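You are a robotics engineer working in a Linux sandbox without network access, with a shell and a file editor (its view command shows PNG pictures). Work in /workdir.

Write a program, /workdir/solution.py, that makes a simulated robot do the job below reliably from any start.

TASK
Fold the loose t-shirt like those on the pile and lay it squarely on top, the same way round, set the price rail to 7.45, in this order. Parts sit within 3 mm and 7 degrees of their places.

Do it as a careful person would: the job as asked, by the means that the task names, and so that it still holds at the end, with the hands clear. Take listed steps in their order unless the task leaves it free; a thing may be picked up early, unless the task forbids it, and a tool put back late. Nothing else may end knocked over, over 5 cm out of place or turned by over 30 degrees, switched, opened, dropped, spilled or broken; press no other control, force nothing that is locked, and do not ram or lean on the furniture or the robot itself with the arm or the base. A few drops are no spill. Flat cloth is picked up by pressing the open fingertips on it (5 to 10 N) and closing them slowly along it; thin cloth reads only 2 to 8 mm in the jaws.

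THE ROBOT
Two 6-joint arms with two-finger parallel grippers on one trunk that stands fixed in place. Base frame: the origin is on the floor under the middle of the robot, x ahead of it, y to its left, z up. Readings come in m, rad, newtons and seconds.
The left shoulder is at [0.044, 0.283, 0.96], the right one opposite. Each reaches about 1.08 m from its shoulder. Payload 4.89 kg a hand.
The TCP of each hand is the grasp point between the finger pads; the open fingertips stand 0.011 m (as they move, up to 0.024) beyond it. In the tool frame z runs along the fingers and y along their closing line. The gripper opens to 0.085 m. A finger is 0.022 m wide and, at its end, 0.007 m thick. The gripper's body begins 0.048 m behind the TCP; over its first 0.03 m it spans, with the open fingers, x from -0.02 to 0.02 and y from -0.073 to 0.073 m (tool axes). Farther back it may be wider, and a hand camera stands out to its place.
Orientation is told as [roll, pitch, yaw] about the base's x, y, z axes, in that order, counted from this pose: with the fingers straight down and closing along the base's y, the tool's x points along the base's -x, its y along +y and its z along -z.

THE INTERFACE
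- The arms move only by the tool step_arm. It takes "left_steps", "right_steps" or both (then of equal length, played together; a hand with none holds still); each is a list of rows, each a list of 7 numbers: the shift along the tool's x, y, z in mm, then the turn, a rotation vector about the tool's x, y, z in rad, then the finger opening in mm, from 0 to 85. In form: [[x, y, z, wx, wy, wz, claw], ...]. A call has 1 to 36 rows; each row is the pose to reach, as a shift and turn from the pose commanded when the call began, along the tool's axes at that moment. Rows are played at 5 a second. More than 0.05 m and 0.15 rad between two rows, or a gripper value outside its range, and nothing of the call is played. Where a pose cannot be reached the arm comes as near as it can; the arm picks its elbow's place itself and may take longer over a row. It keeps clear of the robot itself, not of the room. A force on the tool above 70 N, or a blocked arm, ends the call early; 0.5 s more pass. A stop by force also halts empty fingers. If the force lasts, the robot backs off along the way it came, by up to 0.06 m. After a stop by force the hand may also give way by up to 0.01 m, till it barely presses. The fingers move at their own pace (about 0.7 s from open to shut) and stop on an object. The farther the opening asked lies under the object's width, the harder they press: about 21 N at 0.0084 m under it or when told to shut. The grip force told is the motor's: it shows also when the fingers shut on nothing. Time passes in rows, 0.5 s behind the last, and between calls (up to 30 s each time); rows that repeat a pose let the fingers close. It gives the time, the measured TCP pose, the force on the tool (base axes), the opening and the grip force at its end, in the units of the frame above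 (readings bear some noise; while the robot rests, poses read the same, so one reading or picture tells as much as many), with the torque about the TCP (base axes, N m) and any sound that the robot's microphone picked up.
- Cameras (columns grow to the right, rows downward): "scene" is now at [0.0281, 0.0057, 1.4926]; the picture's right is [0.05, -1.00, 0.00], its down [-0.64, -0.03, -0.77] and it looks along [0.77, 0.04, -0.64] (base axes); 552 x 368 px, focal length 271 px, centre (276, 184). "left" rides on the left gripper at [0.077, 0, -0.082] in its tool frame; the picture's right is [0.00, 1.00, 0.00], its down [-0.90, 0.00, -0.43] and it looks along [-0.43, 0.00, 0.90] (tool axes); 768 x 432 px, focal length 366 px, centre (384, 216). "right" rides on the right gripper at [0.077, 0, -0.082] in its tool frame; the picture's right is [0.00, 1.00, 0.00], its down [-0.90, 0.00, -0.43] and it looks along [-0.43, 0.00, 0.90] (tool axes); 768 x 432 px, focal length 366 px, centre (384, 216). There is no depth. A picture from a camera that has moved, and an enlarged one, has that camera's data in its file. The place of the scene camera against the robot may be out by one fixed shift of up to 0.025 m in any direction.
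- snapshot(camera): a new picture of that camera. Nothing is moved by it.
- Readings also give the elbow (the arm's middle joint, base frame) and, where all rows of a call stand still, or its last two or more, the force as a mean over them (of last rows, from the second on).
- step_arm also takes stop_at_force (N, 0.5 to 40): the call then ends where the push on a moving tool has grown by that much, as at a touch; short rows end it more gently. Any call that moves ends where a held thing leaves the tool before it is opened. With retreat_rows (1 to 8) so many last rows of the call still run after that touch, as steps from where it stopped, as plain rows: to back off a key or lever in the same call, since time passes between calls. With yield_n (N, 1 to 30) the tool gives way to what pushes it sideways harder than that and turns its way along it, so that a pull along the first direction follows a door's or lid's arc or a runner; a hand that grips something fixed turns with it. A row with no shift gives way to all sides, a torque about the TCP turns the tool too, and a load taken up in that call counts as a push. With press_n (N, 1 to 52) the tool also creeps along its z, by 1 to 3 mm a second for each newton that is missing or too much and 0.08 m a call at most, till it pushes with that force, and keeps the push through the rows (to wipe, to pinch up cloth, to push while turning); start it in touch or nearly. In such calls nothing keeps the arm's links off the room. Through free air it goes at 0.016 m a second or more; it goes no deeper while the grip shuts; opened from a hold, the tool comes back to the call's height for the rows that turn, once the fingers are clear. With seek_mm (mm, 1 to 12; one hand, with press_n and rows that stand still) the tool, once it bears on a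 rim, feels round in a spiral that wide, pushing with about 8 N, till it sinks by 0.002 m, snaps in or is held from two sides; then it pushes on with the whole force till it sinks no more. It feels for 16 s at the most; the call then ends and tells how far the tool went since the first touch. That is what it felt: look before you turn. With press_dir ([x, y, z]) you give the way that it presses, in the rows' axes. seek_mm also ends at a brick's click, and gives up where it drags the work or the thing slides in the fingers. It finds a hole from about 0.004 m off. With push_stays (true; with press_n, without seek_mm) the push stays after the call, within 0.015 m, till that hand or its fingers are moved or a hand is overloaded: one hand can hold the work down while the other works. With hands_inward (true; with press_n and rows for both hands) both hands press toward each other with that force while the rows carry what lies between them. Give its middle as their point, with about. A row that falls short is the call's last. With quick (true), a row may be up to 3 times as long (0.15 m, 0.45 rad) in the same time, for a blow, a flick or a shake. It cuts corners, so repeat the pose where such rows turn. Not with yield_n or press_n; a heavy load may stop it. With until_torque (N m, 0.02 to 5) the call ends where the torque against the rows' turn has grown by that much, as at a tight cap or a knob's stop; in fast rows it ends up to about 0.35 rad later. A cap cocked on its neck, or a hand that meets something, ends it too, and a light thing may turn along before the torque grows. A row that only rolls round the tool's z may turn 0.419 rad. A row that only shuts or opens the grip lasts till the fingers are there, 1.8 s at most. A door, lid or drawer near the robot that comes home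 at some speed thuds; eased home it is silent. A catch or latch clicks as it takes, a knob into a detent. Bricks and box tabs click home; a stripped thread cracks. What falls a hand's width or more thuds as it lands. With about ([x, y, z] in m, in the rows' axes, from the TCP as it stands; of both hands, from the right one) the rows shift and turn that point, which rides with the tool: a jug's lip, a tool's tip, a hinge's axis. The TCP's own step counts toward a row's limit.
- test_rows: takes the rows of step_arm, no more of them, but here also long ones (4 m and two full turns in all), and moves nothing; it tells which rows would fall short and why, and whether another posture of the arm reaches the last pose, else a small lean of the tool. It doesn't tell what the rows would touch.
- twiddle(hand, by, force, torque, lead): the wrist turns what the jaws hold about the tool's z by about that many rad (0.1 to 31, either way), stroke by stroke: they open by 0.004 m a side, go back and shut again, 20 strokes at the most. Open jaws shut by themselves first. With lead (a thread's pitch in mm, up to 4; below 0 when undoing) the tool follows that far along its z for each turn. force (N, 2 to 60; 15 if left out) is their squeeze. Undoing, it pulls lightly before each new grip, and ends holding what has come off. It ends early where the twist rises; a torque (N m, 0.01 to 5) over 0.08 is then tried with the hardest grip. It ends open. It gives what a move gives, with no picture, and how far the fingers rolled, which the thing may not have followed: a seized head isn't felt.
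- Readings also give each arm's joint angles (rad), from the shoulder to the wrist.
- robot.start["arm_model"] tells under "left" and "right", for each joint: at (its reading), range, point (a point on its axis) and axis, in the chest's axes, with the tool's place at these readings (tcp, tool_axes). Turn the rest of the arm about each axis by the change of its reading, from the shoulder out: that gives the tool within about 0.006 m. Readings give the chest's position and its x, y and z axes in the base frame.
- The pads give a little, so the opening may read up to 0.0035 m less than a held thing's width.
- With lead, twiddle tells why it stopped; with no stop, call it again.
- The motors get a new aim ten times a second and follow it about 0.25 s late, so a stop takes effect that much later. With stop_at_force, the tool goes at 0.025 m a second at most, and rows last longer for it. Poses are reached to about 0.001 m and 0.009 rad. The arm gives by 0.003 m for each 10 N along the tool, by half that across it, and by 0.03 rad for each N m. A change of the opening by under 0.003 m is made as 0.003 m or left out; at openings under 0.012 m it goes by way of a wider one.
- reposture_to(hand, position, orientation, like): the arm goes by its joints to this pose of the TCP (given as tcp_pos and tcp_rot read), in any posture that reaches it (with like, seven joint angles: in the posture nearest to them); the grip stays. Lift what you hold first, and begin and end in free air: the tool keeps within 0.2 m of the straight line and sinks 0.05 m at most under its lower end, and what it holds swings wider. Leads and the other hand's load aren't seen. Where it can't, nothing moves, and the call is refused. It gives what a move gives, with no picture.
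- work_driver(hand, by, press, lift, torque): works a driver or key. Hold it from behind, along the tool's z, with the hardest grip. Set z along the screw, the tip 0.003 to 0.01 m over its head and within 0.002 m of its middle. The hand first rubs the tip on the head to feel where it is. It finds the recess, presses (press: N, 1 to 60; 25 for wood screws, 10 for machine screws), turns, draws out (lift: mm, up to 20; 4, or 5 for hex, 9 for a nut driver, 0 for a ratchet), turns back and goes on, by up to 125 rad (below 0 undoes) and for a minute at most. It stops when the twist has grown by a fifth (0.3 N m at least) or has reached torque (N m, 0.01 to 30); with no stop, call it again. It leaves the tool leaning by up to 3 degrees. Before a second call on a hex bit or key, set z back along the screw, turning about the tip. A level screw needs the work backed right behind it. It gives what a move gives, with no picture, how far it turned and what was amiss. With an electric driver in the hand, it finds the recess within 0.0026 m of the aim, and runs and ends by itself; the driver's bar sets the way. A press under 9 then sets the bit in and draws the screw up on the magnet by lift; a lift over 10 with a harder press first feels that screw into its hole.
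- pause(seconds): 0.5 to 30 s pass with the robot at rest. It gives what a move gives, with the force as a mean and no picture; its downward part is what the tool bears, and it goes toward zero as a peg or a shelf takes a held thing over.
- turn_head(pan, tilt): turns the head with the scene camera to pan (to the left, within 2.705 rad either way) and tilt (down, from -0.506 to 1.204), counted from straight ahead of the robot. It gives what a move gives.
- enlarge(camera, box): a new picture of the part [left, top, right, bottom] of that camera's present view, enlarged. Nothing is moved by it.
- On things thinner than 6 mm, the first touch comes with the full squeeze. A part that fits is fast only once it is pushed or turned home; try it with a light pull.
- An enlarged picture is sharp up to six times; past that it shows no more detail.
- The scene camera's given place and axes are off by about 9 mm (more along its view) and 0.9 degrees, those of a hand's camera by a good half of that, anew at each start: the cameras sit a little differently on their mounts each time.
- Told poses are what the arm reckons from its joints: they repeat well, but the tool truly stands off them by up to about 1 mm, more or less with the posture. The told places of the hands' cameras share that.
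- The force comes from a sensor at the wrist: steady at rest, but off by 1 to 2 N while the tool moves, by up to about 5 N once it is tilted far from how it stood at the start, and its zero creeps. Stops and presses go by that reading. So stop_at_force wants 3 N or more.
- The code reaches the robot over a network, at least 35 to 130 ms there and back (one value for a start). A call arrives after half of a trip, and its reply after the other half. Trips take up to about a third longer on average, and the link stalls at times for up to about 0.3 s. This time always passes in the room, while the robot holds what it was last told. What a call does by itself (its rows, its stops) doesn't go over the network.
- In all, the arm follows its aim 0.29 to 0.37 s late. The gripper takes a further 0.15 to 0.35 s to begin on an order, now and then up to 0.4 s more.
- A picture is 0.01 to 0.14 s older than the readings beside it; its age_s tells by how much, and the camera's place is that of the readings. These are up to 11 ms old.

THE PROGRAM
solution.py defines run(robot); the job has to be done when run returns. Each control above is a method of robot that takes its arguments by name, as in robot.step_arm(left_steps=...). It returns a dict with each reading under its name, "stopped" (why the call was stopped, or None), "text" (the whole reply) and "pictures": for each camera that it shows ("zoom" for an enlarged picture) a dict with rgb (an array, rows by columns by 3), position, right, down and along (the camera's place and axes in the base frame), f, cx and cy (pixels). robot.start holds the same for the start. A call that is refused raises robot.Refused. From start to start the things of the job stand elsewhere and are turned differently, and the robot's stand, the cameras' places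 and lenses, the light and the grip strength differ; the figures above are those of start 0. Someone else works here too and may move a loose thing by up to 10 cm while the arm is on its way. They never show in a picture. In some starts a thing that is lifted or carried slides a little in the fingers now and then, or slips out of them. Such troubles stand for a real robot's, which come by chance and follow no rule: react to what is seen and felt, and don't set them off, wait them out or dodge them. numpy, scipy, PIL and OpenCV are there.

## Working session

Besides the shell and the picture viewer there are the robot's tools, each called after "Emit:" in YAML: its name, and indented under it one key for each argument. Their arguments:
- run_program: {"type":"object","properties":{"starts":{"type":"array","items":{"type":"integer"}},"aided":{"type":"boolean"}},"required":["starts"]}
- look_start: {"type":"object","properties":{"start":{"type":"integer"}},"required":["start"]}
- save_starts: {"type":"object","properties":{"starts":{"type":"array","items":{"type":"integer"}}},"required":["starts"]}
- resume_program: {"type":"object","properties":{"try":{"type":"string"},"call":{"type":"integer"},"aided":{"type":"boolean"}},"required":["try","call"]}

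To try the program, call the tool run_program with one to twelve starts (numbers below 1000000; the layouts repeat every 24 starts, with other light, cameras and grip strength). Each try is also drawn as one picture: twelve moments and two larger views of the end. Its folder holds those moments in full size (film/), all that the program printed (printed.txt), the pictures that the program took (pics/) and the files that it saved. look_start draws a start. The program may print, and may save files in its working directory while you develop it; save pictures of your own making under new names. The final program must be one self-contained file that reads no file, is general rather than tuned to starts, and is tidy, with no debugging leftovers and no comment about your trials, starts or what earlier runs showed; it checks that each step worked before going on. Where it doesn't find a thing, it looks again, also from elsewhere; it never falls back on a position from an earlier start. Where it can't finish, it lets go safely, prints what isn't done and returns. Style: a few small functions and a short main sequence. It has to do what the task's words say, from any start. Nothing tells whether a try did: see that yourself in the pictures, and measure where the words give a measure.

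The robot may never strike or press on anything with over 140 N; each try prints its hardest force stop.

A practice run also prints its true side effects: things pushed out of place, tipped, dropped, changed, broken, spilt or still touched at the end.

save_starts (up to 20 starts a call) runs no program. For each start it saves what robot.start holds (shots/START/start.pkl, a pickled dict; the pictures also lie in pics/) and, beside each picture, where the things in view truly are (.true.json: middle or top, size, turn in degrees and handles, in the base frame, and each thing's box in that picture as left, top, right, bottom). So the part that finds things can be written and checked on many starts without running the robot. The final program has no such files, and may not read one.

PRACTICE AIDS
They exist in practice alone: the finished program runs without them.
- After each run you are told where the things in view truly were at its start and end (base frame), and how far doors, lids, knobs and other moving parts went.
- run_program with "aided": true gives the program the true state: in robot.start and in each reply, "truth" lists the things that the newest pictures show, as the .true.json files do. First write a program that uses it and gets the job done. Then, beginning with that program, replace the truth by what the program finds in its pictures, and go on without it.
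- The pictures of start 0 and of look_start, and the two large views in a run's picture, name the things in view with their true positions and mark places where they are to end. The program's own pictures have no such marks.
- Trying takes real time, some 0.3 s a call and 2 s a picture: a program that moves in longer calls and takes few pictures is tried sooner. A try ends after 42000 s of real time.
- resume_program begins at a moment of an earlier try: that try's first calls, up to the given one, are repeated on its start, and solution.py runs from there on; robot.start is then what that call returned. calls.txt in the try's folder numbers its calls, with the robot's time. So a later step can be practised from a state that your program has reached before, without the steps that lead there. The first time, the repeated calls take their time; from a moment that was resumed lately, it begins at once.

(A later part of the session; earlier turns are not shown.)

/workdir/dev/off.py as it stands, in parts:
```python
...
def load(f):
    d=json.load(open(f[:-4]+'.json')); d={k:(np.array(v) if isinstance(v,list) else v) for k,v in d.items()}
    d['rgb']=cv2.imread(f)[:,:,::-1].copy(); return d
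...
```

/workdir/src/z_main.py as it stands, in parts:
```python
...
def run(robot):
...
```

```bash
cd /workdir && cat src/b_vision.py src/c_cell.py
```

```text
# ---------------------------------------------------------------- pictures

# Colours as (log R/G, log B/G, log brightness), counted from the table's colour; each lit and in shade.
COLOURS = {'table': [(0, 0, 0), (0, 0, -0.5)], 'yellow': [(0.36, -0.87, 0.07), (0.45, -1.1, -0.5)],
           'wood': [(0.44, -0.48, 0), (0.6, -0.6, -0.7)], 'green': [(-0.25, -0.5, -0.06), (-0.4, -0.55, -0.7)],
           'red': [(0.96, -0.26, -0.06), (1.2, -0.2, -0.7)], 'blue': [(-0.16, 0.3, 0.04), (-0.3, 0.4, -0.6)],
           'purple': [(0.5, 0.33, 0.08), (0.55, 0.4, -0.6)], 'black': [(0.21, -0.12, -0.45), (0.2, -0.1, -1.2)],
           'white': [(0.2, -0.13, 0.4), (0.2, -0.13, 0.1)]}
CELL = 0.002
RASTER = np.stack(np.meshgrid(np.arange(0.5, 1.4, CELL), np.arange(-0.7, 0.85, CELL), 0, indexing='ij'), -1)[:, :, 0]
DIRECTIONS = np.array([[np.cos(a), np.sin(a)] for a in radians(np.arange(0, 360, 7.5))])


class View:
    """A picture with the corrected place of its camera."""

    def __init__(self, picture, camera, error):
        self.picture, self.camera = picture, camera
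        self.middle, self.focal = np.array([picture['cx'], picture['cy']]), picture['f']
        self.correct(error)
        light = np.log(cv2.GaussianBlur(picture['rgb'], (0, 0), 0.7).astype(np.float32) + 4)
        red, green, blue = np.moveaxis(light, -1, 0)
        self.shade = light.mean(-1)
        colour = np.stack([red - green, blue - green, self.shade], -1)
        bluish = colour[(blue - red > 0.14) & (blue - red < 0.5) & (self.shade > 4.2)]
        weight = np.array([1, 1, 0.3])
        kinds = np.concatenate(list(COLOURS.values())) * weight
        colour = (colour - np.median(bluish[::5], 0)) * weight
        likeness = colour @ kinds.T - (kinds ** 2).sum(1) / 2
        self.likeness = dict(zip(COLOURS, np.moveaxis(np.maximum(likeness[..., ::2], likeness[..., 1::2]), -1, 0)))
        self.best = likeness.max(-1)

    def correct(self, error):
        axes = np.column_stack([self.picture[k] for k in ('right', 'down', 'along')])
        self.place = self.picture['position'] + axes @ error[:3] - ROUGH_TABLE_HEIGHT * UP
        self.axes = axes @ Rotation.from_rotvec(error[3:]).as_matrix()

    def pixels(self, points):
        ray = (points - self.place) @ self.axes
        return self.middle + self.focal * ray[..., :2] / np.maximum(ray[..., 2:], 0.01)

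    def points(self, pixels, height=0.0):
        ray = np.column_stack([(pixels - self.middle) / self.focal, np.ones(len(pixels))]) @ self.axes.T
        return self.place + ray * (height - self.place[2]) / ray[:, 2:]

    def sample(self, image, points):
        at = (self.pixels(points) - 0.5).astype(np.float32)
        return cv2.remap(image.astype(np.float32), at[..., 0], at[..., 1], cv2.INTER_LINEAR)

    def mask(self, colour):
        """Where the colour shows, up to the middle of its blurred edge against the table."""
        core = ndimage.binary_opening(self.likeness[colour] == self.best)
        return core | ndimage.binary_dilation(core, iterations=3, mask=self.likeness[colour] > self.likeness['table'])

    def painted(self, colour):
        """Where the colour shows, together with white signs printed on it."""
        mask = self.mask(colour)
        signs = self.mask('white') & ndimage.binary_dilation(mask, iterations=6)
        return ndimage.binary_closing(mask | signs, iterations=2)

    def covered_by(self, points):
        hull = cv2.convexHull(np.clip(self.pixels(points), -2e4, 2e4).astype(np.int32))
        return cv2.fillConvexPoly(np.zeros(self.shade.shape, np.uint8), hull, 1) > 0


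def blobs(mask, neck=2, least=60):
    """The pixels of each patch of the mask; patches that touch by a thin neck are told apart."""
    cores, count = ndimage.label(ndimage.binary_erosion(mask, iterations=neck))
    if not count:
        return []
    distance, nearest = ndimage.distance_transform_edt(cores == 0, return_indices=True)
    owner = cores[tuple(nearest)] * (mask & (distance < 2.5 * neck))
    sizes = np.bincount(owner.ravel())
    return [np.argwhere(owner == k)[:, ::-1] + 0.5 for k in 1 + np.argsort(-sizes[1:])[:8] if sizes[k] >= least]


def prism(outline, low, high):
    return np.array([(u, v, h) for u, v in outline for h in (low, high)])


def block(length, width, low, high):
    return prism([(a * length / 2, b * width / 2) for a in (-1, 1) for b in (-1, 1)], low, high)


def size_ratio(view, pixels, shape):
    """How large the patch is against the shape, were that to stand in its place."""
    there = view.points(pixels.mean(0, keepdims=True), shape[:, 2].mean())[0]
    return np.sqrt(np.prod(np.ptp(pixels, axis=0)) / np.prod(np.ptp(view.pixels(Place(there, 0).points(shape)), axis=0)))


def fit(view, pixels, shape, angles):
    """Places a shape, turned near one of the angles, so that its outline hugs the pixels; gives misfit (m) and place."""
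    extent = (pixels @ DIRECTIONS.T).max(0)
    middle = view.points(pixels.mean(0, keepdims=True), shape[:, 2].mean())[0]
    size = np.linalg.norm(middle - view.place) / view.focal

    def gaps(x):
        gap = (view.pixels(Place(x[:2], x[2]).points(shape)) @ DIRECTIONS.T).max(0) - extent
        return gap - np.clip(gap.mean(), -1.5, 1.0)

    fits = [least_squares(gaps, [*placed(shape.mean(0)[:2], middle[:2], a).xy, a], loss='soft_l1', x_scale=[1, 1, 20],
                          bounds=([-9, -9, a - 0.8], [9, 9, a + 0.8])) for a in angles]
    best = min(fits, key=lambda f: f.cost)
    return size * np.abs(best.fun).mean(), Place(best.x[:2], best.x[2])


# ---------------------------------------------------------------- calibrating the cameras

def bare_table(view):
    return view.sample(view.mask('table'), RASTER) > 0.5


def mottling(view):
    """The fine pattern of the bare table top from above, and where it is seen."""
    bare = cv2.erode(bare_table(view).astype(np.float32), np.ones((7, 7)))
    shade = view.sample(view.shade, RASTER) * bare
    fine, coarse = (cv2.GaussianBlur(shade, (0, 0), s) / (cv2.GaussianBlur(bare, (0, 0), s) + 1e-6) for s in (1, 5))
    return np.clip(fine - coarse, -0.02, 0.02) * bare, bare


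def same_spots(first, second, reach, size=48):
    """Pairs of points at which two rasters of mottling show the same patch of table."""
    both, pairs = first[1] * second[1] > 0, []
    for i in range(reach, both.shape[0] - size - reach, size // 2):
        for j in range(reach, both.shape[1] - size - reach, size // 2):
            patch = np.s_[i:i + size, j:j + size]
            if both[patch].mean() < 0.6:
                continue
            around = second[0][i - reach:i + size + reach, j - reach:j + size + reach]
            score = cv2.matchTemplate(around, first[0][patch], cv2.TM_CCOEFF_NORMED)
            p, q = np.unravel_index(score.argmax(), score.shape)
            if score[p, q] > 0.5 and 0 < p < 2 * reach and 0 < q < 2 * reach:
                peak = [(a - c) / (2 * (a - 2 * b + c)) for a, b, c in (score[p - 1:p + 2, q], score[p, q - 1:q + 2])]
                here = RASTER[patch][both[patch]].mean(0)
                pairs.append([here, here + CELL * np.array([p + peak[0] - reach, q + peak[1] - reach, 0])])
    return np.array(pairs).reshape(-1, 2, 3)


def calibrate(views):
    """The errors of the camera mounts that make all views agree on the table top, if they can be told."""
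    spread = np.repeat([0.005, 0.009, 0.02, 0.016], 3)
    x = np.zeros(12)

    def disagreement(x):
        for view in views:
            view.correct(x[:6] if view.camera == 'right' else x[6:])
        return np.concatenate([x / spread] + [1000 * (a.points(p) - b.points(q))[:, :2].ravel() for a, p, b, q in links])

    for reach in (36, 4):
        rasters, links = [mottling(view) for view in views], []
        for i, a in enumerate(views):
            for j, b in enumerate(views[:i]):
                pairs = same_spots(rasters[i], rasters[j], reach)
                links.append((a, a.pixels(pairs[:, 0]), b, b.pixels(pairs[:, 1])))
        for loss in ('soft_l1', 'cauchy'):
            x = least_squares(disagreement, x, loss=loss, x_scale=spread).x
        disagreement(x)
    if min(sum(len(p) for a, p, b, _ in links if (a.camera == b.camera) == same) for same in (True, False)) < 30:
        return {}
    return {'right': x[:6], 'scene': x[6:]}


def table_edges(views):
    """The x of the table's near edge and the y of its right edge, from views taken over the table."""
    top = ndimage.binary_opening(sum(bare_table(view) for view in views) > 0, iterations=2)
    parts = ndimage.label(top)[0]
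    top = parts == 1 + np.bincount(parts.ravel())[1:].argmax()
    near = RASTER[top.argmax(0)[top.any(0)], 0, 0]
    right = RASTER[0, top.argmax(1)[top.any(1)], 1]
    return [np.median(edge[edge < np.percentile(edge, 15) + 0.008]) - CELL / 2 for edge in (near, right)]


# ---------------------------------------------------------------- the work place

Sighting = namedtuple('Sighting', 'misfit place kind')
SHIRT_SIDE, RAIL_SIDE = (0.83, 0.25), (0.8, -0.23)
LOOKOUTS = [Pose(np.array([0.66, 0.08, 0.39]), aim(radians(20), radians(12)), 85),
            Pose(np.array([0.62, -0.25, 0.32]), aim(), 85),
            Pose(np.array([0.74, -0.28, 0.30]), aim(radians(90)), 85),
            Pose(np.array([0.74, -0.12, 0.30]), aim(radians(-90)), 85)]


class Cell:
    """The robot at its table: the arms, the calibrated cameras and what is known of the table."""

    def __init__(self, robot):
        self.robot, self.arms = robot, Arms(robot)
        self.errors = dict.fromkeys(('left', 'right', 'scene'), np.zeros(6))
        robot.turn_head(pan=0.0, tilt=0.7)
        self.overview = self.snapshot('scene')
        views = []
        for lower in (0.0, 0.06):
            views += [self.overlook(SHIRT_SIDE), self.overlook(RAIL_SIDE)]
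            views += [self.look_from(pose.moved(-lower * UP)) for pose in LOOKOUTS]
            self.errors.update(calibrate(views))
            if self.errors['right'].any():
                break
        else:
            raise Failed('the cameras could not be calibrated')
        self.near_edge, self.right_edge = table_edges(views[-2:])
        self.top = np.array([[x, y, 0] for x in (self.near_edge, 1.25) for y in (self.right_edge, 0.8)])
        self.feel_table()

    def snapshot(self, camera):
        return View(self.robot.snapshot(camera=camera)['pictures'][camera], camera, self.errors[camera])

    def zoom(self, xy, span=0.8):
        half = span * self.overview.focal * np.array([1 / 2, 1 / 3])
        middle = np.clip(self.overview.pixels(np.array([*xy[:2], 0])), half, 2 * self.overview.middle - half)
        box = np.concatenate([middle - half, middle + half]).astype(int).tolist()
        return View(self.robot.enlarge(camera='scene', box=box)['pictures']['zoom'], 'scene', self.errors['scene'])

    def overlook(self, xy, span=0.8):
        """An enlarged scene picture with the hands out of the way."""
        self.arms.park()
        self.last_seen = self.zoom(xy, span), xy, span
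        return self.last_seen[0]

    def cloth_has_moved(self):
        """Whether cloth now lies where the last overlook showed bare table."""
        before, xy, span = self.last_seen
        bare = ndimage.binary_erosion(before.mask('table'), iterations=4)
        return np.sum(bare & self.zoom(xy, span).mask('yellow')) > 300

    def look_from(self, pose):
        self.arms.move('right', pose, pose)
        return self.snapshot('right')

    def survey(self):
        """Views of the right half of the table, each taken only when the ones before were not enough."""
        yield self.overlook(RAIL_SIDE)
        for pose in LOOKOUTS[::-1]:
            yield self.look_from(pose)

    def free_spot(self, allowed, near, room):
        """The allowed spot of bare table that has room around it and is nearest to a point."""
        bare = bare_table(self.overlook(RAIL_SIDE))
        x, y = RASTER[..., 0], RASTER[..., 1]
        clear = CELL * ndimage.distance_transform_edt(bare | (x < self.near_edge + 0.005))
        allowed = allowed & (x > self.near_edge + 0.04) & (y > self.right_edge + 0.04) & (x < 0.88)
        cost = np.hypot(x - near[0], y - near[1]) + 30 * np.maximum(room - clear, 0)
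        return RASTER[allowed][cost[allowed].argmin()]

    def feel_table(self):
        arms = self.arms
        spot = self.free_spot(RASTER[..., 1] < 0.05, near=RAIL_SIDE, room=0.06)
        arms.move('right', Pose(spot + 0.12 * UP, aim(), 0), Pose(spot + 0.025 * UP, aim(), 0))
        arms.move('right', Pose(spot - 0.025 * UP, aim(), 0), step=0.002, stop_at_force=3)
        if not arms.reply['stopped']:
            raise Failed('the table top was not felt')
        arms.table += arms.pose['right'].tip[2] + 0.0003 * arms.reply['right_contact_force'][2]
        arms.pose = {hand: arms.measured(hand, pose.opening) for hand, pose in arms.pose.items()}
        arms.lift()

    def sightings(self, view, colour, shapes, angles, worst):
        """All fair matches of the shapes, given by kind, to the patches of the colour on the table."""
        mask = view.painted(colour) & view.covered_by(np.vstack([self.top, self.top + 0.055 * UP]))
        matches = [Sighting(*fit(view, pixels, shape, angles), kind) for pixels in blobs(mask, 2) + blobs(mask, 5)
                   for kind, shape in shapes.items() if 0.6 < size_ratio(view, pixels, shape) < 1.7]
        return [match for match in matches if match.misfit < worst]

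    def find(self, views, colour, shape, angles, good):
        """The place of a thing by the first view that shows it well, else by the best of them, or None."""
        seen = []
        for view in views:
            seen += self.sightings(view, colour, {colour: shape}, angles, 2 * good)
            if any(match.misfit < good for match in seen):
                break
        return min(seen, key=lambda match: match.misfit).place if seen else None
```

```bash
cd /workdir && cat src/d_shirt.py
```

```text
# ---------------------------------------------------------------- handling cloth

def vee(frame, u, height, pitch=0, opening=0, apart=0.066):
    """Both hands side by side at u, leaning outward, their jaws closing along u."""
    return {hand: Pose(frame(u, side * apart, height), aim(frame.angle, radians(pitch), radians(-20 * side), -np.pi / 2), opening)
            for hand, side in SIDES.items()}


def approach(cell, poses):
    """Brings the hands to just above the poses; tells whether they are there and the cloth still lies as seen."""
    cell.arms.lift()
    cell.arms.go([shifted(poses, 0.09 * UP)])
    return cell.arms.go([shifted(poses, 0.008 * UP)]) and not cell.cloth_has_moved()


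def slide(cell, hand, point, heading, path, force):
    """Presses the open fingertips on a thing and draws it over the table along a path of places."""
    arms = cell.arms

    def poses_at(pitch):
        return [carried(touching(point, aim(heading, pitch), 85), path[0], place) for place in path]

    there = approach(cell, {hand: poses_at(arms.least_pitch(hand, poses_at))[0]})
    if there:
        places = [path[0]] * 4
        for a, b in zip(path, path[1:]):
            count = 1 + int(max(np.linalg.norm(b.xy - a.xy) / 0.015, abs(b.angle - a.angle) / 0.135))
            places += [a.toward(b, i / count) for i in range(1, count + 1)]
        arms.play([{hand: carried(arms.pose[hand], path[0], place)} for place in (places + path[-1:])[:36]], press_n=force)
    arms.lift()
    return there


def pinch(cell, poses, inward):
    """Presses the open fingertips on the cloth and shuts them along it, the inner finger standing still."""
    arms = cell.arms
    if not approach(cell, poses):
        return False
    arms.play([{h: arms.pose[h].moved(inward[h] * share * pose.opening / 2000).opened((1 - share) * pose.opening)
                for h, pose in poses.items()} for share in (0, 0, 0, 1 / 3, 2 / 3, 1, 1, 1)], press_n=7)
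    return holds_cloth(arms)


def holds_cloth(arms):
    return all(arms.width(hand) > 1.5 for hand in SIDES)


def release(arms, outward, wipe):
    """Opens the jaws and wipes outward, which lays the pinched edge flat."""
    arms.play([{h: arms.pose[h].moved(out * outward[h] + up * UP).opened(30) for h in SIDES}
               for out, up in [(0, 0), (0.015, 0), (0.015 + wipe / 3, 0), (0.015 + 2 * wipe / 3, 0), (0.015 + wipe, 0),
                               (0.015 + wipe, 0.02), (0.015 + wipe, 0.05), (0.015 + wipe, 0.09)]])


# ---------------------------------------------------------------- folding the shirt

# Half outlines of the shirt, with u from the hem to the collar and v from its middle line.
SPREAD = [(0, 0.1665), (0.249, 0.204), (0.340, 0.259), (0.408, 0.138), (0.45, 0.052)]
FOLDED = [(-0.003, 0.092), (0.44, 0.088), (0.447, 0.055)]
CUFF_GRIP, CUFF_SLANT, HEM_GRIP = (0.318, 0.234), radians(31), (0.011, 0.1565)
PACKET_LENGTH, OVERHANG = 0.235, 0.032


def outline(left, right, thickness):
    return prism(left + [(u, -v) for u, v in right], 0.001, thickness)


STAGES = {'open': outline(SPREAD, SPREAD, 0.003), 'half': outline(SPREAD, FOLDED, 0.004),
          'strip': outline(FOLDED, FOLDED, 0.006), 'packet': block(PACKET_LENGTH, 0.185, 0.002, 0.014)}


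def see_shirt(cell):
    """A view of the shirt, which is the leftmost yellow patch, and its pixels."""
    for xy, span in ((SHIRT_SIDE, 0.8), (SHIRT_SIDE, 1.4)):
        view = cell.overlook(xy, span)
        patches = blobs(view.mask('yellow'), 3, 1300 / span ** 2)
        if patches:
            return view, max(patches, key=lambda pixels: view.points(pixels).mean(0)[1])
    raise Failed('the shirt was not found')


def find_shirt(cell, stages, angle):
    """The shirt's place and at which of the stages of folding it is."""
    view, pixels = see_shirt(cell)
    shirt = min((Sighting(*fit(view, pixels, STAGES[stage], angle + radians([-15, 15])), stage)
                 for stage in stages), key=lambda s: s.misfit)
    if shirt.misfit > 0.014:
        raise Failed('the shirt does not lie in a shape that can be folded')
    return shirt


def crowding(shirt):
    """How far left the shirt's middle line passes the robot; the arms get in each other's way if too far."""
    return shirt(-0.32)[1]


def draw_rightward(cell, shirt, grip, limit):
    """Pulls the shirt by its right side, swinging it about a point beyond the collar, until there is room to fold."""
    angle = shirt.angle + (crowding(shirt) - limit) / 0.87
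    goal = Place((cell.near_edge + 0.025 + 0.1665 * abs(np.sin(angle)), limit + 0.32 * np.sin(angle)), angle)
    slide(cell, 'left', shirt(*grip, 0.004), shirt.angle - np.pi / 2, [shirt, goal], 4)


def fold_side(cell, shirt, side):
    """Takes the cuff and the hem corner of one side and folds them over the back."""
    arms = cell.arms
    slant = side * CUFF_SLANT
    cuff, hem = shirt(CUFF_GRIP[0], side * CUFF_GRIP[1]), shirt(HEM_GRIP[0], side * HEM_GRIP[1])
    first = arms.least_pitch('left', lambda pitch: [touching(cuff, aim(shirt.angle + slant, pitch))])
    last = arms.least_pitch('left', lambda pitch: [touching(shirt(0.33, -side * 0.05), aim(shirt.angle - slant, pitch))])
    hem_axes = aim(shirt.angle, radians(20))
    if not pinch(cell, {'left': touching(cuff, aim(shirt.angle + slant, first), 46), 'right': touching(hem, hem_axes, 46)},
                 {'left': -side * Place((0, 0), shirt.angle + slant).v, 'right': -side * shirt.v}):
        return arms.let_go()

    def over(u, v, line, share, extra):
        turn, flap = np.pi * share, v - line
        return shirt(u, side * (line + flap * np.cos(turn)), 0.85 * flap * np.sin(turn) + 0.002 + (0.010 + extra) * share)

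    arms.go([{'left': touching(over(0.330, 0.214, 0.106, share, 0.003 * (side > 0)),
                               aim(shirt.angle + slant * np.cos(np.pi * share), first + (last - first) * share)),
              'right': touching(over(0.011, 0.1335, 0.092, share, 0), hem_axes)} for share in np.arange(1, 17) / 16])
    release(arms, {'left': -side * Place((0, 0), shirt.angle - slant).v, 'right': -side * shirt.v}, 0.015)


def take_hem(cell, shirt):
    """Scoops up the hem that hangs over the table's edge and shuts the jaws on its faces."""
    edge = Place((cell.near_edge, shirt.xy[1] + np.tan(shirt.angle) * (cell.near_edge - shirt.xy[0])), 0)

    def lower_finger_at(u, height, opening, pitch=70):
        poses = vee(edge, u, height, pitch, opening)
        across = np.cos(radians(pitch)) * edge.u + np.sin(radians(pitch)) * UP
        return {h: p.moved(across * opening / 2000 + 0.0125 * (opening / 85) ** 2 * p.axes[:, 2]) for h, p in poses.items()}

    cell.arms.go([lower_finger_at(-0.08, 0.1, 75, 30), lower_finger_at(-0.055, -0.042, 75)])
    cell.arms.go([lower_finger_at(-0.009, -0.042, 75), lower_finger_at(-0.009, -0.002, 70)], step=0.012)
    cell.arms.play([lower_finger_at(-0.009, 0, opening) for opening in (55, 40, 25, 10, 0, 0, 0)])
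    return edge if holds_cloth(cell.arms) else None


def fold_hem(cell, shirt):
    """Draws the strip back by its hem and lays the hem on the shoulders."""
    arms = cell.arms
    edge = take_hem(cell, shirt)
    if not edge:
        return arms.let_go()
    crease, further = Place(edge(0.04), 0), 2 * (shirt.xy[0] - edge.xy[0] + OVERHANG)
    arc = [vee(crease, -0.19 * np.cos(turn) + (further - 0.01) * share, (0.19 - 0.025 * share) * np.sin(turn) + 0.018 * share,
               25 * max(0, 1 - 3.3 * share), apart=0.0665)
           for share, turn in zip(np.linspace(0, 1, 19), np.linspace(radians(45), np.pi, 19))]
    arms.go([vee(edge, -0.012, 0.03, 65), arc[0]], step=0.015)
    arms.go(arc[1:])
    release(arms, dict.fromkeys(SIDES, crease.u), 0.02)


def work_line(cell):
    """The y along which both hands reach the packet's far end: further right, the further off the table is."""
    return 0.15 - 0.9 * (cell.near_edge - 0.6)


def fold_next(cell, shirt, last_try):
    """Slides the shirt to where its next fold can be made or, if it is there, makes that fold."""
    stage, shirt = shirt.kind, shirt.place
    over_edge = Place((cell.near_edge - OVERHANG + 0.004, work_line(cell)), -0.15 * shirt.angle)
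    if stage == 'open' and crowding(shirt) > 0.235 and not last_try:
        draw_rightward(cell, shirt, (0.16, -0.13), 0.2)
    elif stage == 'half' and crowding(shirt) > 0.065 and not last_try:
        draw_rightward(cell, shirt, (0.16, -0.06), 0.025)
    elif stage != 'strip':
        fold_side(cell, shirt, -1 if stage == 'open' else 1)
    elif last_try or (abs(cell.near_edge - OVERHANG - shirt.xy[0]) < 0.009 and abs(shirt.angle) < radians(3)):
        fold_hem(cell, shirt)
    else:
        slide(cell, 'left', shirt(0.1, 0, 0.006), shirt.angle, [shirt, over_edge], 4)


def fold_shirt(cell):
    """Folds both sides in and the hem up, looking after each move; gives the place of the packet."""
    shirt = find_shirt(cell, ['open'], 0)
    for stage, folded in zip(STAGES, list(STAGES)[1:]):
        for move in range(7):
            fold_next(cell, shirt, last_try=move > 3)
            shirt = find_shirt(cell, [stage, folded], shirt.place.angle)
            if shirt.kind == folded:
                break
        else:
            raise Failed('the shirt could not be picked up to fold it')
    return shirt.place


def crease_grips(crease):
    return {hand: touching(pose.tip, pose.axes, 56) for hand, pose in vee(crease, -0.008, 0).items()}


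def turn_packet(cell, packet):
    """Turns the folded shirt on the table until its crease points away from the robot, within reach of both hands."""
    goal = Place((cell.near_edge + 0.13, work_line(cell) + 0.04), radians(165))
    for _ in range(4):
        grips = crease_grips(Place(packet(0.005 - PACKET_LENGTH / 2), packet.angle - np.pi))
        if packet.angle > radians(150) and all(cell.arms.reaches(h, p.moved(0.09 * UP)) for h, p in grips.items()):
            return packet
        turn = 1.13 * (goal.angle - packet.angle)
        turned = slide(cell, 'left', packet(0, 0, 0.015), radians(-10) - turn / 2,
                       [packet, Place(goal.xy, packet.angle + turn)], 5)
        packet = find_shirt(cell, ['packet'], goal.angle if turned else packet.angle).place
    raise Failed('the folded shirt could not be turned round')


def find_crease(cell, packet):
    """The middle of the packet's crease, with u pointing out of the packet."""
    view, pixels = see_shirt(cell)
    rough = Place(packet.xy, packet.angle - np.pi)
    u, v = ((view.points(pixels, 0.010) - rough()) @ np.array([rough.u, rough.v]).T).T
    middle = np.mean(np.percentile(v[u > u.max() - 0.05], [0.5, 99.5]))
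    left, right = (u[abs(v - middle - side * 0.06) < 0.012].max() for side in (1, -1))
    return Place(rough((left + right) / 2, middle), rough.angle + np.arctan2(right - left, 0.12))
```

```bash
cd /workdir && cat src/e_pile.py src/f_tiles.py src/z_main.py
```

```text
# ---------------------------------------------------------------- the pile

PILE_HEIGHT = 0.042
PILE = np.array([(u, side * v, height - below) for side in (1, -1) for below in (0, 0.021) for u, v, height in
                 [(0.110, 0.050, 0.027), (0.088, 0.088, 0.032), (-0.012, 0.093, 0.034), (-0.105, 0.084, 0.027), (-0.116, 0.062, 0.027)]])
FULL_PILE = np.vstack([PILE, PILE + 0.021 * UP])


def find_pile(cell, shape=PILE, good=0.006):
    pile = cell.find(cell.survey(), 'yellow', shape, radians([-25, 25]), good)
    if not pile:
        raise Failed('the pile was not found')
    return pile


def laying_path(pile):
    """The hands' way from where the hanging collar meets the pile's far edge to where the crease lies down."""
    return [vee(pile, u, PILE_HEIGHT + height, pitch, apart=0.0665)
            for u, height, pitch in [(0.10, 0.235, 68), (0.097, 0.195, 65), (-0.09, 0.014, 45)]]


def can_lay(arms, pile, spare=0.0):
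    beyond = Place(pile(spare), pile.angle)
    return all(arms.reaches(hand, pose) for poses in laying_path(beyond) for hand, pose in poses.items())


def bring_pile_near(cell):
    """Draws the pile by the least amount that lets both hands lay the shirt on it; gives its old and its new place."""
    home = pile = find_pile(cell)
    for _ in range(5):
        if can_lay(cell.arms, pile):
            return home, pile
        easy = Place((min(pile.xy[0], 0.95), -0.06), np.clip(pile.angle, radians(4), radians(13)))
        goal = next((p for p in (pile.toward(easy, share) for share in np.linspace(0, 1, 21)) if can_lay(cell.arms, p, 0.012)), easy)
        drawn = slide(cell, 'right', pile(-0.01, 0, PILE_HEIGHT - 0.004), 0.3, [pile, goal], 10)
        untouched, pile = pile is home and not drawn, find_pile(cell)
        home = pile if untouched else home
    raise Failed('the pile could not be brought within reach')


def lay_on_pile(cell, packet, pile):
    """Lifts the packet by its crease and lays it face up on the pile; tells whether it could be picked up."""
    arms, crease = cell.arms, find_crease(cell, packet)
    if not pinch(cell, crease_grips(crease), dict.fromkeys(SIDES, -crease.u)):
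        arms.let_go()
        return False
    arms.go([vee(crease, u, height, pitch, apart=0.0665) for u, height, pitch in
             [(-0.04, 0.04, 0), (-0.10, 0.17, 10), (-0.14, 0.29, 30)]], step=0.02)
    far, *down = laying_path(pile)
    arms.go([far] * 4, step=0.02)
    arms.go(down + down[-1:], step=0.012)
    arms.go([vee(pile, u, PILE_HEIGHT + height, 45, 30) for u, height in [(-0.09, 0.014), (-0.097, 0.018), (-0.15, 0.04)]], step=0.012)
    arms.lift(0.16)
    return True


def push_pile(cell, pile, goal):
    """Pushes the bottom of the pile toward the goal with the side of a fingertip, off centre to turn it."""
    arms = cell.arms
    way = Place(pile.xy, bearing(goal.xy - pile.xy))
    distance = min(np.linalg.norm(goal.xy - pile.xy), 0.09)
    aside = np.clip(-0.0064 * (goal.angle - pile.angle) / max(distance, 0.06), -0.025, 0.025)
    line = way.points(np.array([(-back, aside, 0) for back in np.arange(0, 0.2, 0.002)])) - pile()
    back = 0.002 * np.sum((abs(line @ pile.u) < 0.113) & (abs(line @ pile.v) < 0.09)) + 0.011

    def poses_at(pitch):
        axes = aim(way.angle + np.pi / 2, pitch, radians(-12), -np.pi / 2)
        return [Pose(way(u - back, aside, 0.012), axes, 0) for u in (-0.03, distance)]

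    pitch = arms.least_pitch('right', poses_at, 60)
    start, end = poses_at(pitch)
    arms.move('right', start.moved(0.12 * UP - 0.03 * way.v), start)
    arms.move('right', end, step=0.008)
    arms.move('right', end.moved(-0.03 * way.u))
    arms.lift(0.14)


def return_pile(cell, home):
    for _ in range(7):
        pile = find_pile(cell, FULL_PILE, 0.012)
        if pile.near(home, 0.02, 20):
            return
        push_pile(cell, pile, home)
    raise Failed('the pile is not back in its place')


def stack_shirt(cell):
    clear_tiles(cell)
    packet = turn_packet(cell, fold_shirt(cell))
    home, pile = bring_pile_near(cell)
    try:
        if not any(lay_on_pile(cell, packet, pile) for _ in range(3)):
            raise Failed('the folded shirt could not be picked up')
    finally:
        return_pile(cell, home)


# ---------------------------------------------------------------- the price tiles

PRICE = {'green': 'pound sign', 'red': '7', 'black': 'point', 'blue': '4', 'purple': '5'}
# The ways a tile can rest, each as its size along u, between the jaws and upward.
STANDING, FLAT, ON_EDGE = (0.030, 0.015, 0.052), (0.052, 0.030, 0.015), (0.052, 0.015, 0.030)
TILE_SHAPES = {size: block(*size[:2], 0, size[2]) for size in (STANDING, FLAT, ON_EDGE)}
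TILE_ANGLES = radians([0, 45, 90, 135])
CLEARLY_SEEN, CARRY_HEIGHT, TILE_GRIP = 0.002, 0.11, 6


def find_tile(cell, colour, views):
    """How and where the tile rests, as two views agree; one alone can't tell a standing tile from a lying one."""
    earlier, agreed = [], []
    for view in views:
        now = cell.sightings(view, colour, TILE_SHAPES, TILE_ANGLES, 0.004)
        agreed += [a._replace(misfit=(a.misfit + b.misfit) / 2 + np.linalg.norm(a.place.xy - b.place.xy) / 5)
                   for a in now for b in earlier if a.kind == b.kind]
        agreed += [a._replace(misfit=a.misfit + 0.005) for a in now if a.kind == STANDING]
        earlier += now
        if any(tile.misfit < CLEARLY_SEEN for tile in agreed):
            break
    return min((tile for tile in agreed if tile.misfit < 0.007), key=lambda tile: tile.misfit, default=None)


def grip_height(size):
    return max(size[2] - 0.019, 0.003)


def over(hand, place, height, opening, spin=0.0):
    """A hand above a tile's place, its jaws closing along v."""
    outward = bearing(place.xy - ARM_BASE[hand])
    return Pose(place(0, 0, height), aim(outward + wrapped(place.angle + spin - outward, np.pi)), opening)


def home_in(cell, colour, tile):
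    """The tile as the right hand's camera sees it from right above, or None if it is no longer there."""
    poses = [over('right', tile.place, CARRY_HEIGHT, 60, spin) for spin in (0, np.pi / 2)]
    place = cell.find(map(cell.look_from, poses), colour, TILE_SHAPES[tile.kind], [tile.place.angle], CLEARLY_SEEN)
    return tile._replace(place=place) if place and np.linalg.norm(place.xy - tile.place.xy) < 0.012 else None


def holds_tile(arms, hand, size):
    return abs(arms.width(hand) - 1000 * size[1] + 1) < 4.5


def take_tile(arms, hand, grip, size):
    """Comes down along the fingers to the grip, or until they touch, shuts them and lifts the tile."""
    grip = grip.opened(1000 * size[1] + 15)
    back = -grip.axes[:, 2]
    arms.move(hand, grip.moved((CARRY_HEIGHT - grip.tip[2]) * back), grip.moved(0.03 * back))
    arms.move(hand, grip, step=0.005, stop_at_force=5)
    arms.move(hand, *[arms.pose[hand].opened(1000 * size[1] + more) for more in (5, -9, -9, -9)])
    arms.lift(CARRY_HEIGHT, [hand])
    return holds_tile(arms, hand, size)


def pick_tile(arms, hand, tile):
    return take_tile(arms, hand, over(hand, tile.place, grip_height(tile.kind), 0), tile.kind)


def set_down(arms, hand, pose, rim=0.0):
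    """Carries the held tile over the pose and lowers it, slowly from the rim on, until it stands on something."""
    pose = pose.opened(arms.pose[hand].opening)
    arms.lift(CARRY_HEIGHT, [hand])
    arms.move(hand, pose.moved((CARRY_HEIGHT - pose.tip[2]) * UP), pose.moved((rim + 0.016) * UP))
    arms.move(hand, pose.moved(-0.006 * UP), step=0.003, stop_at_force=4)


def put_aside(arms, hand, tile, spot):
    set_down(arms, hand, over(hand, Place(spot, radians(-60)), grip_height(tile.kind), 0))


def clear_tiles(cell):
    """Stands the tiles that are in the way of the shirt or the pile aside."""
    arms, pile = cell.arms, find_pile(cell)

    def aside(x, y):
        return (y < -0.06) & ((x < min(pile.xy[0], 0.95) - 0.18) | (y < pile.xy[1] - 0.16))

    def within_reach(hand):
        return np.linalg.norm(RASTER[..., :2] - ARM_BASE[hand], axis=-1) < 0.87

    def in_the_way(colour, views):
        tile = find_tile(cell, colour, views)
        return tile if tile and not aside(*tile.place.xy) else None

    first_views = list(cell.survey())
    for colour in [colour for colour in PRICE if in_the_way(colour, first_views)]:
        for _ in range(5):
            tile = in_the_way(colour, cell.survey())
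            if not tile:
                break
            if arms.reaches('right', over('right', tile.place, CARRY_HEIGHT, 0)):
                hand, allowed = 'right', aside(RASTER[..., 0] + 0.01, RASTER[..., 1] + 0.01)
            else:
                hand, allowed = 'left', within_reach('left') & (RASTER[..., 1] < 0)
            spot = cell.free_spot(allowed & within_reach('right'), tile.place.xy, 0.045)
            tile = home_in(cell, colour, tile) if hand == 'right' else tile
            if tile and pick_tile(arms, hand, tile):
                put_aside(arms, hand, tile, spot)
            arms.let_go([hand])


def toward_top(cell, colour, tile):
    """The place of a fallen tile with u pointing to its top: figures are printed high on the face, the point low."""
    view = cell.look_from(over('right', tile.place, CARRY_HEIGHT, 60, np.pi / 2))
    along = np.arange(-0.021, 0.0215, 0.001)
    strip = np.array([[(u, v, tile.kind[2] / 2) for u in along] for v in np.arange(-0.011, 0.012, 0.001)])
    printed_ahead = np.sum(view.sample(view.shade, tile.place.points(strip)) @ along) > 0
    return Place(tile.place.xy, tile.place.angle + np.pi * (printed_ahead == (colour == 'black')))


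def stand_up(cell, colour, tile, spot):
    """Takes a fallen tile with the hand leaning over its top and tips it upright at the spot, by the table's edge."""
    arms, lying = cell.arms, toward_top(cell, colour, tile)
    grip = touching(lying(0.008, 0, 0.002), aim(lying.angle, radians(-30)), 1000 * tile.kind[1])
    twisted = abs(wrapped(lying.angle - bearing(lying.xy - ARM_BASE['right']))) > radians(150)
    if twisted or not arms.reaches('right', grip.moved(-CARRY_HEIGHT * grip.axes[:, 2])):
        if pick_tile(arms, 'right', tile):
            put_aside(arms, 'right', tile, spot)
    elif take_tile(arms, 'right', grip, tile.kind):
        set_down(arms, 'right', Pose(spot + (0.026 + (grip.tip - lying()) @ lying.u) * UP, aim(0, radians(60)), 0))
        freed = arms.pose['right'].opened(1000 * tile.kind[1] + 15)
        arms.move('right', freed, freed, freed, freed.moved(-0.04 * freed.axes[:, 2]))


# ---------------------------------------------------------------- the price rail

RAIL_HEIGHT, POCKET_FLOOR, POCKET_PITCH = 0.026, 0.013, 0.038
RAIL, SEATED = block(0.2, 0.052, 0, RAIL_HEIGHT), block(0.030, 0.015, RAIL_HEIGHT, POCKET_FLOOR + 0.052)


def see_rail(cell, views):
    """The rail, with u running to the robot's right, or None."""
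    return cell.find(views, 'wood', RAIL, [-np.pi / 2], 0.003)


def find_rail(cell):
    rail = see_rail(cell, cell.survey())
    if not rail:
        raise Failed('the price rail was not found')
    return rail


def plan_pockets(cell):
    """Each tile's u on the rail, so that the price reads from the rail's lettered front."""
    rail = find_rail(cell)
    view = cell.overlook(rail.xy, 0.5)
    face = np.array([[(u, -0.026, h) for u in np.arange(-0.065, 0.065, 0.001)] for h in (0.009, 0.012, 0.015)])
    shade = view.sample(view.shade, rail.points(face))
    faces_robot = np.median(abs(shade - ndimage.gaussian_filter1d(shade, 5))) > 0.025
    return {colour: (pocket - 2) * POCKET_PITCH * (1 if faces_robot else -1) for pocket, colour in enumerate(PRICE)}


def seat_tile(cell, rail, u):
    """Looks at the rail from close by and stands the held tile in the pocket at u; tells whether it went in."""
    arms = cell.arms
    for _ in range(3):
        poses = [Pose(rail(0, 0.035, height), aim(rail.angle + np.pi / 2), TILE_GRIP) for height in (0.13, 0.25)]
        expected, rail = rail, see_rail(cell, map(cell.look_from, poses))
        if not rail or not holds_tile(arms, 'right', STANDING):
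            return False
        if rail.near(expected, 0.02, 10):
            break
    home = over('right', Place(rail(u), rail.angle), POCKET_FLOOR + grip_height(STANDING), 0)
    set_down(arms, 'right', home, RAIL_HEIGHT - POCKET_FLOOR)
    for feeling in ({}, {'seek_mm': 4}):
        if arms.pose['right'].tip[2] > home.tip[2] + 0.004:
            arms.play([{'right': arms.pose['right']}] * 5, press_n=5, **feeling)
    return arms.pose['right'].tip[2] < home.tip[2] + 0.004


def place_tile(cell, colour, u):
    """One go at getting a tile into its pocket; one that can't go straight in is stood on the table for the next go."""
    arms, rail = cell.arms, find_rail(cell)
    spot = cell.free_spot(RASTER[..., 0] < cell.near_edge + 0.09, (cell.near_edge + 0.07, 0), 0.08)
    tile = find_tile(cell, colour, cell.survey())
    tile = tile and home_in(cell, colour, tile)
    seated = False
    if tile and tile.kind != STANDING and tile.misfit < CLEARLY_SEEN:
        stand_up(cell, colour, tile, spot)
    elif tile and pick_tile(arms, 'right', tile):
        seated = tile.misfit < CLEARLY_SEEN and seat_tile(cell, rail, u)
        if not seated and holds_tile(arms, 'right', tile.kind):
            put_aside(arms, 'right', tile, spot)
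    arms.let_go(['right'])
    return seated


def unseated(cell, pockets):
    """The tiles that are not seen standing in their pockets."""
    rail = find_rail(cell)
    view = cell.overlook(rail.xy, 0.4)
    rail = see_rail(cell, [view]) or rail
    return [colour for colour, u in pockets.items() if not any(
        tile.place.near(Place(rail(u), rail.angle), 0.006, 30)
        for tile in cell.sightings(view, colour, {colour: SEATED}, [rail.angle], 0.004))]


def set_price(cell, pockets):
    missing = list(pockets)
    for _ in range(6):
        missing = [c for c in missing if not place_tile(cell, c, pockets[c])] or unseated(cell, pockets)
        if not missing:
            return
    raise Failed('these tiles are not in their pockets: ' + ', '.join(PRICE[c] for c in missing))


# ---------------------------------------------------------------- the job

def attempt(cell, what, step, *arguments):
    """Runs a step; where it can't be finished, lets go and says so."""
    try:
        step(cell, *arguments)
    except (Failed, cell.robot.Refused) as reason:
        cell.arms.let_go()
        print(f'Not done: {what} ({reason}).')


def run(robot):
    try:
        cell = Cell(robot)
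        pockets = plan_pockets(cell)
    except (Failed, robot.Refused) as reason:
        print(f'Not done: the shirt and the price ({reason}).')
        return
    attempt(cell, 'folding the shirt onto the pile', stack_shirt)
    attempt(cell, 'setting the price', set_price, pockets)
    cell.arms.park()
```

```bash
cd /workdir && cat dev/hooks.py; ls runs | tail; ls runs/020* | head -30; cat dev/zsel.py; cat dev/mont.py; cat dev/ed.py
```

```text
np.set_printoptions(precision=3,suppress=True,linewidth=200)
import pickle as _pk, time as _time
_CELL=[None]
def _t(): return 't=%.0f'%_CELL[0].arms.reply['t']
def _fmt(x):
    if isinstance(x,Place): return '(%.3f %.3f %.1f)'%(*x.xy,np.degrees(x.angle))
    if isinstance(x,Sighting): return '%s %.1fmm %s'%({STANDING:'up',FLAT:'FLAT',ON_EDGE:'EDGE'}.get(x.kind,x.kind),1000*x.misfit,_fmt(x.place))
    if isinstance(x,tuple): return ' '.join(map(_fmt,x))
    return str(x)
_play=Arms.play
def play(self,rows,**o):
    ok=_play(self,rows,**o)
    if not ok and 'stop_at_force' not in o:
        print('  NOT ARRIVED t=%.0f'%self.reply['t'],(self.reply['stopped'] or '')[:70],o,*['%s want %s got %s'%(h,g.tip,self.measured(h).tip) for h,g in rows[-1].items()])
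    return ok
Arms.play=play
_feel=Cell.feel_table
def feel(self):
    _CELL[0]=self; _feel(self); _pk.dump(self.errors,open('errors.pkl','wb'))
    _pk.dump((self.near_edge,self.right_edge,self.arms.table,self.overview.picture),open('cell.pkl','wb'))
Cell.feel_table=feel
_zoom=Cell.zoom
_TRUTH={}
def zoom(self,xy,span=0.8):
    _en=self.robot.enlarge
    class R:
        def __getattr__(s,k): return getattr(rob,k)
        def enlarge(s,**k):
            r=rob.enlarge(**k); t=r.get('truth') or []
            if isinstance(t,dict): t=t.get('things') or sum([v['things'] if isinstance(v,dict) else v for v in t.values()],[])
            for x in t: _TRUTH[x['name']]=x
            return r
    rob=self.robot; self.robot=R()
    try: return _zoom(self,xy,span)
    finally: self.robot=rob
Cell.zoom=zoom
_moved=Cell.cloth_has_moved
def moved(self):
    r=_moved(self)
    if r: print('  CLOTH MOVED',_t())
    return r
Cell.cloth_has_moved=moved
def _shirt_truth(P=None):
    s=_TRUTH.get('yellow t-shirt')
    if not s: return ''
    c=np.array(s['corners'])[:,:2]; e=[c[1]-c[0],c[2]-c[1]]
    if P is None: return ''
    L=lambda p:((np.array(p)[...,:2]-P.xy)@np.array([P.u[:2],P.v[:2]]).T*1000).round().astype(int).tolist()
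    return '\n      true corners %s own %s neck %s z %.3f top %.3f'%(L(c),L(s['own_corners']),L(s['neck']),s['neck'][2]-0.74,s['top_z']-0.74)
def _log(name,extra=None):
    f=globals()[name]
    def g(*a,**k):
        r=f(*a,**k); print(name,*[x for x in a if isinstance(x,str)],'->',_fmt(r),_t(),extra(r,*a) if extra else ''); return r
    globals()[name]=g
def _sh(r,cell,*a):
    if r.kind=='packet': _zoom(cell,r.place.xy,0.4)
    return _shirt_truth(r.place) if r.kind in('packet','strip') else ''
_log('find_shirt',_sh); _log('find_crease',lambda r,*a:_shirt_truth(r)); _log('bring_pile_near')
def _pl(r,cell,*a):
    if a: _zoom(cell,r.xy,0.35); return _shirt_truth(r)
    return ''
_log('find_pile',_pl)
_log('holds_cloth',lambda r,arms:'%.1f %.1f'%(arms.width('left'),arms.width('right')))
_log('home_in'); _log('toward_top'); _log('unseated')
_log('seat_tile',lambda r,cell,*a:'foot %.4f w %.1f'%(cell.arms.pose['right'].tip[2]-0.033,cell.arms.width('right')))
_sd=set_down
def set_down(arms,hand,pose,rim=0.0):
    _sd(arms,hand,pose,rim); print('   set_down',hand,pose.tip,'short by %.4f'%(arms.pose[hand].tip[2]-pose.tip[2]),arms.reply[hand+'_contact_force'],'w %.1f'%arms.width(hand),(arms.reply['stopped'] or '')[17:60])
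_tt=take_tile
def take_tile(arms,hand,grip,size):
    r=_tt(arms,hand,grip,size)
    if not r: print('   TAKE FAILED',hand,grip.tip,arms.width(hand))
    return r
019_start17
019_start18
019_start2
019_start4
020_start0
020_start1
020_start10
020_start17
020_start18
020_start7
runs/020_start0:
calls.txt
cell.pkl
errors.pkl
film
film.png
pics
printed.txt
solution.py

runs/020_start1:
calls.txt
cell.pkl
errors.pkl
film
film.png
pics
printed.txt
solution.py

runs/020_start10:
calls.txt
cell.pkl
errors.pkl
film
film.png
pics
printed.txt
solution.py

# zsel.py COLS WIDTH maxspan run-dirs: montage of the close zooms (large focal length) of each run
import sys,glob,json,subprocess
fs=[]
for d in sys.argv[4:]:
    g=[f for f in sorted(glob.glob(d+'/pics/*zoom*.png')) if json.load(open(f[:-4]+'.json'))['f']>552/float(sys.argv[3])]
    fs+=g
subprocess.run(['python3','/workdir/dev/mont.py',sys.argv[1],sys.argv[2]]+fs)
import sys
from PIL import Image, ImageDraw
cols=int(sys.argv[1]); W=int(sys.argv[2]); fs=sys.argv[3:]
ims=[Image.open(f).convert('RGB') for f in fs]
ims=[m.resize((W,int(m.size[1]*W/m.size[0])),Image.LANCZOS) for m in ims]
H=max(m.size[1] for m in ims)
o=Image.new('RGB',(W*cols,H*((len(ims)+cols-1)//cols)))
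for i,m in enumerate(ims):
    ImageDraw.Draw(m).text((3,3),'/'.join(fs[i].split('/')[-3:]),fill=(255,0,0))
    o.paste(m,((i%cols)*W,(i//cols)*H))
o.save('/workdir/pics/m.png')
def sub(f,a,b):
    f='/workdir/'+f; s=open(f).read(); assert a in s,(f,a); open(f,'w').write(s.replace(a,b))
def between(f,a,b,new):
    f='/workdir/'+f; s=open(f).read(); i=s.index(a); j=s.index(b,i) if b else len(s); open(f,'w').write(s[:i]+new+s[j:])
```

```bash
cd /workdir && python3 - <<'E'
import glob,json,subprocess
fs=[]
for s in (0,10,17,7):
    d=f'runs/020_start{s}'
    g=[(f,json.load(open(f[:-4]+'.json'))['f']) for f in sorted(glob.glob(d+'/pics/*zoom*.png'))]
    g=[f for f,k in g if k>552/0.45]
    print(s,len(g))
    fs+=[g[0],g[1],g[2],g[-2]]
subprocess.run(['python3','dev/mont.py','4','480']+fs)
E
cat runs/020_start1/printed.txt | cut -c1-220 | head -20
```

```text
0 5
10 5
17 6
7 4
find_pile -> (0.959 -0.077 2.3) t=37 
home_in green -> up 0.9mm (0.700 0.070 41.4) t=78 
   set_down right [ 0.644 -0.124  0.033] short by -0.0002 [0.6, -0.1, 0.9] w 14.9 (right hand): the force on the tool changed
home_in red -> up 1.1mm (0.725 0.004 164.1) t=122 
   set_down right [ 0.792 -0.248  0.033] short by -0.0000 [0.5, -0.3, 1.0] w 14.9 (right hand): the force on the tool changed
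home_in black -> up 1.7mm (0.778 -0.088 19.7) t=159 
   set_down right [ 0.784 -0.312  0.033] short by -0.0003 [0.6, -0.1, 0.7] w 14.9 (right hand): the force on the tool changed
find_shirt -> open 0.8mm (0.699 0.354 -8.6) t=186 
Not done: folding the shirt onto the pile (the shirt does not lie in a shape that can be folded).
home_in green -> up 1.6mm (0.644 -0.125 120.6) t=212 
   set_down right [ 0.679 -0.332  0.046] short by 0.0109 [0.6, -1.0, -0.1] w 14.9 (right hand): the force on the tool changed
  NOT ARRIVED t=237 stopped in row 5 (right hand): it sank and bears again, or is held fro {'press_n': 5, 'seek_mm': 4} right want [ 0.679 -0.333  0.057] got [ 0.679 -0.333  0.046]
seat_tile -> True t=237 foot 0.0135 w 14.9
home_in red -> up 0.9mm (0.792 -0.248 119.5) t=250 
   set_down right [ 0.684 -0.294  0.046] short by 0.0105 [0.4, -0.3, -0.6] w 14.9 (right hand): the force on the tool changed
seat_tile -> True t=267 foot 0.0136 w 14.9
home_in black -> up 1.4mm (0.784 -0.311 120.0) t=281 
   set_down right [ 0.689 -0.256  0.046] short by 0.0102 [0.5, -0.7, 0.3] w 14.9 (right hand): the force on the tool changed
  NOT ARRIVED t=303 stopped in row 5 (right hand): it sank and bears again, or is held fro {'press_n': 5, 'seek_mm': 4} right want [ 0.689 -0.256  0.056] got [ 0.69  -0.256  0.046]
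seat_tile -> True t=303 foot 0.0128 w 14.9
```

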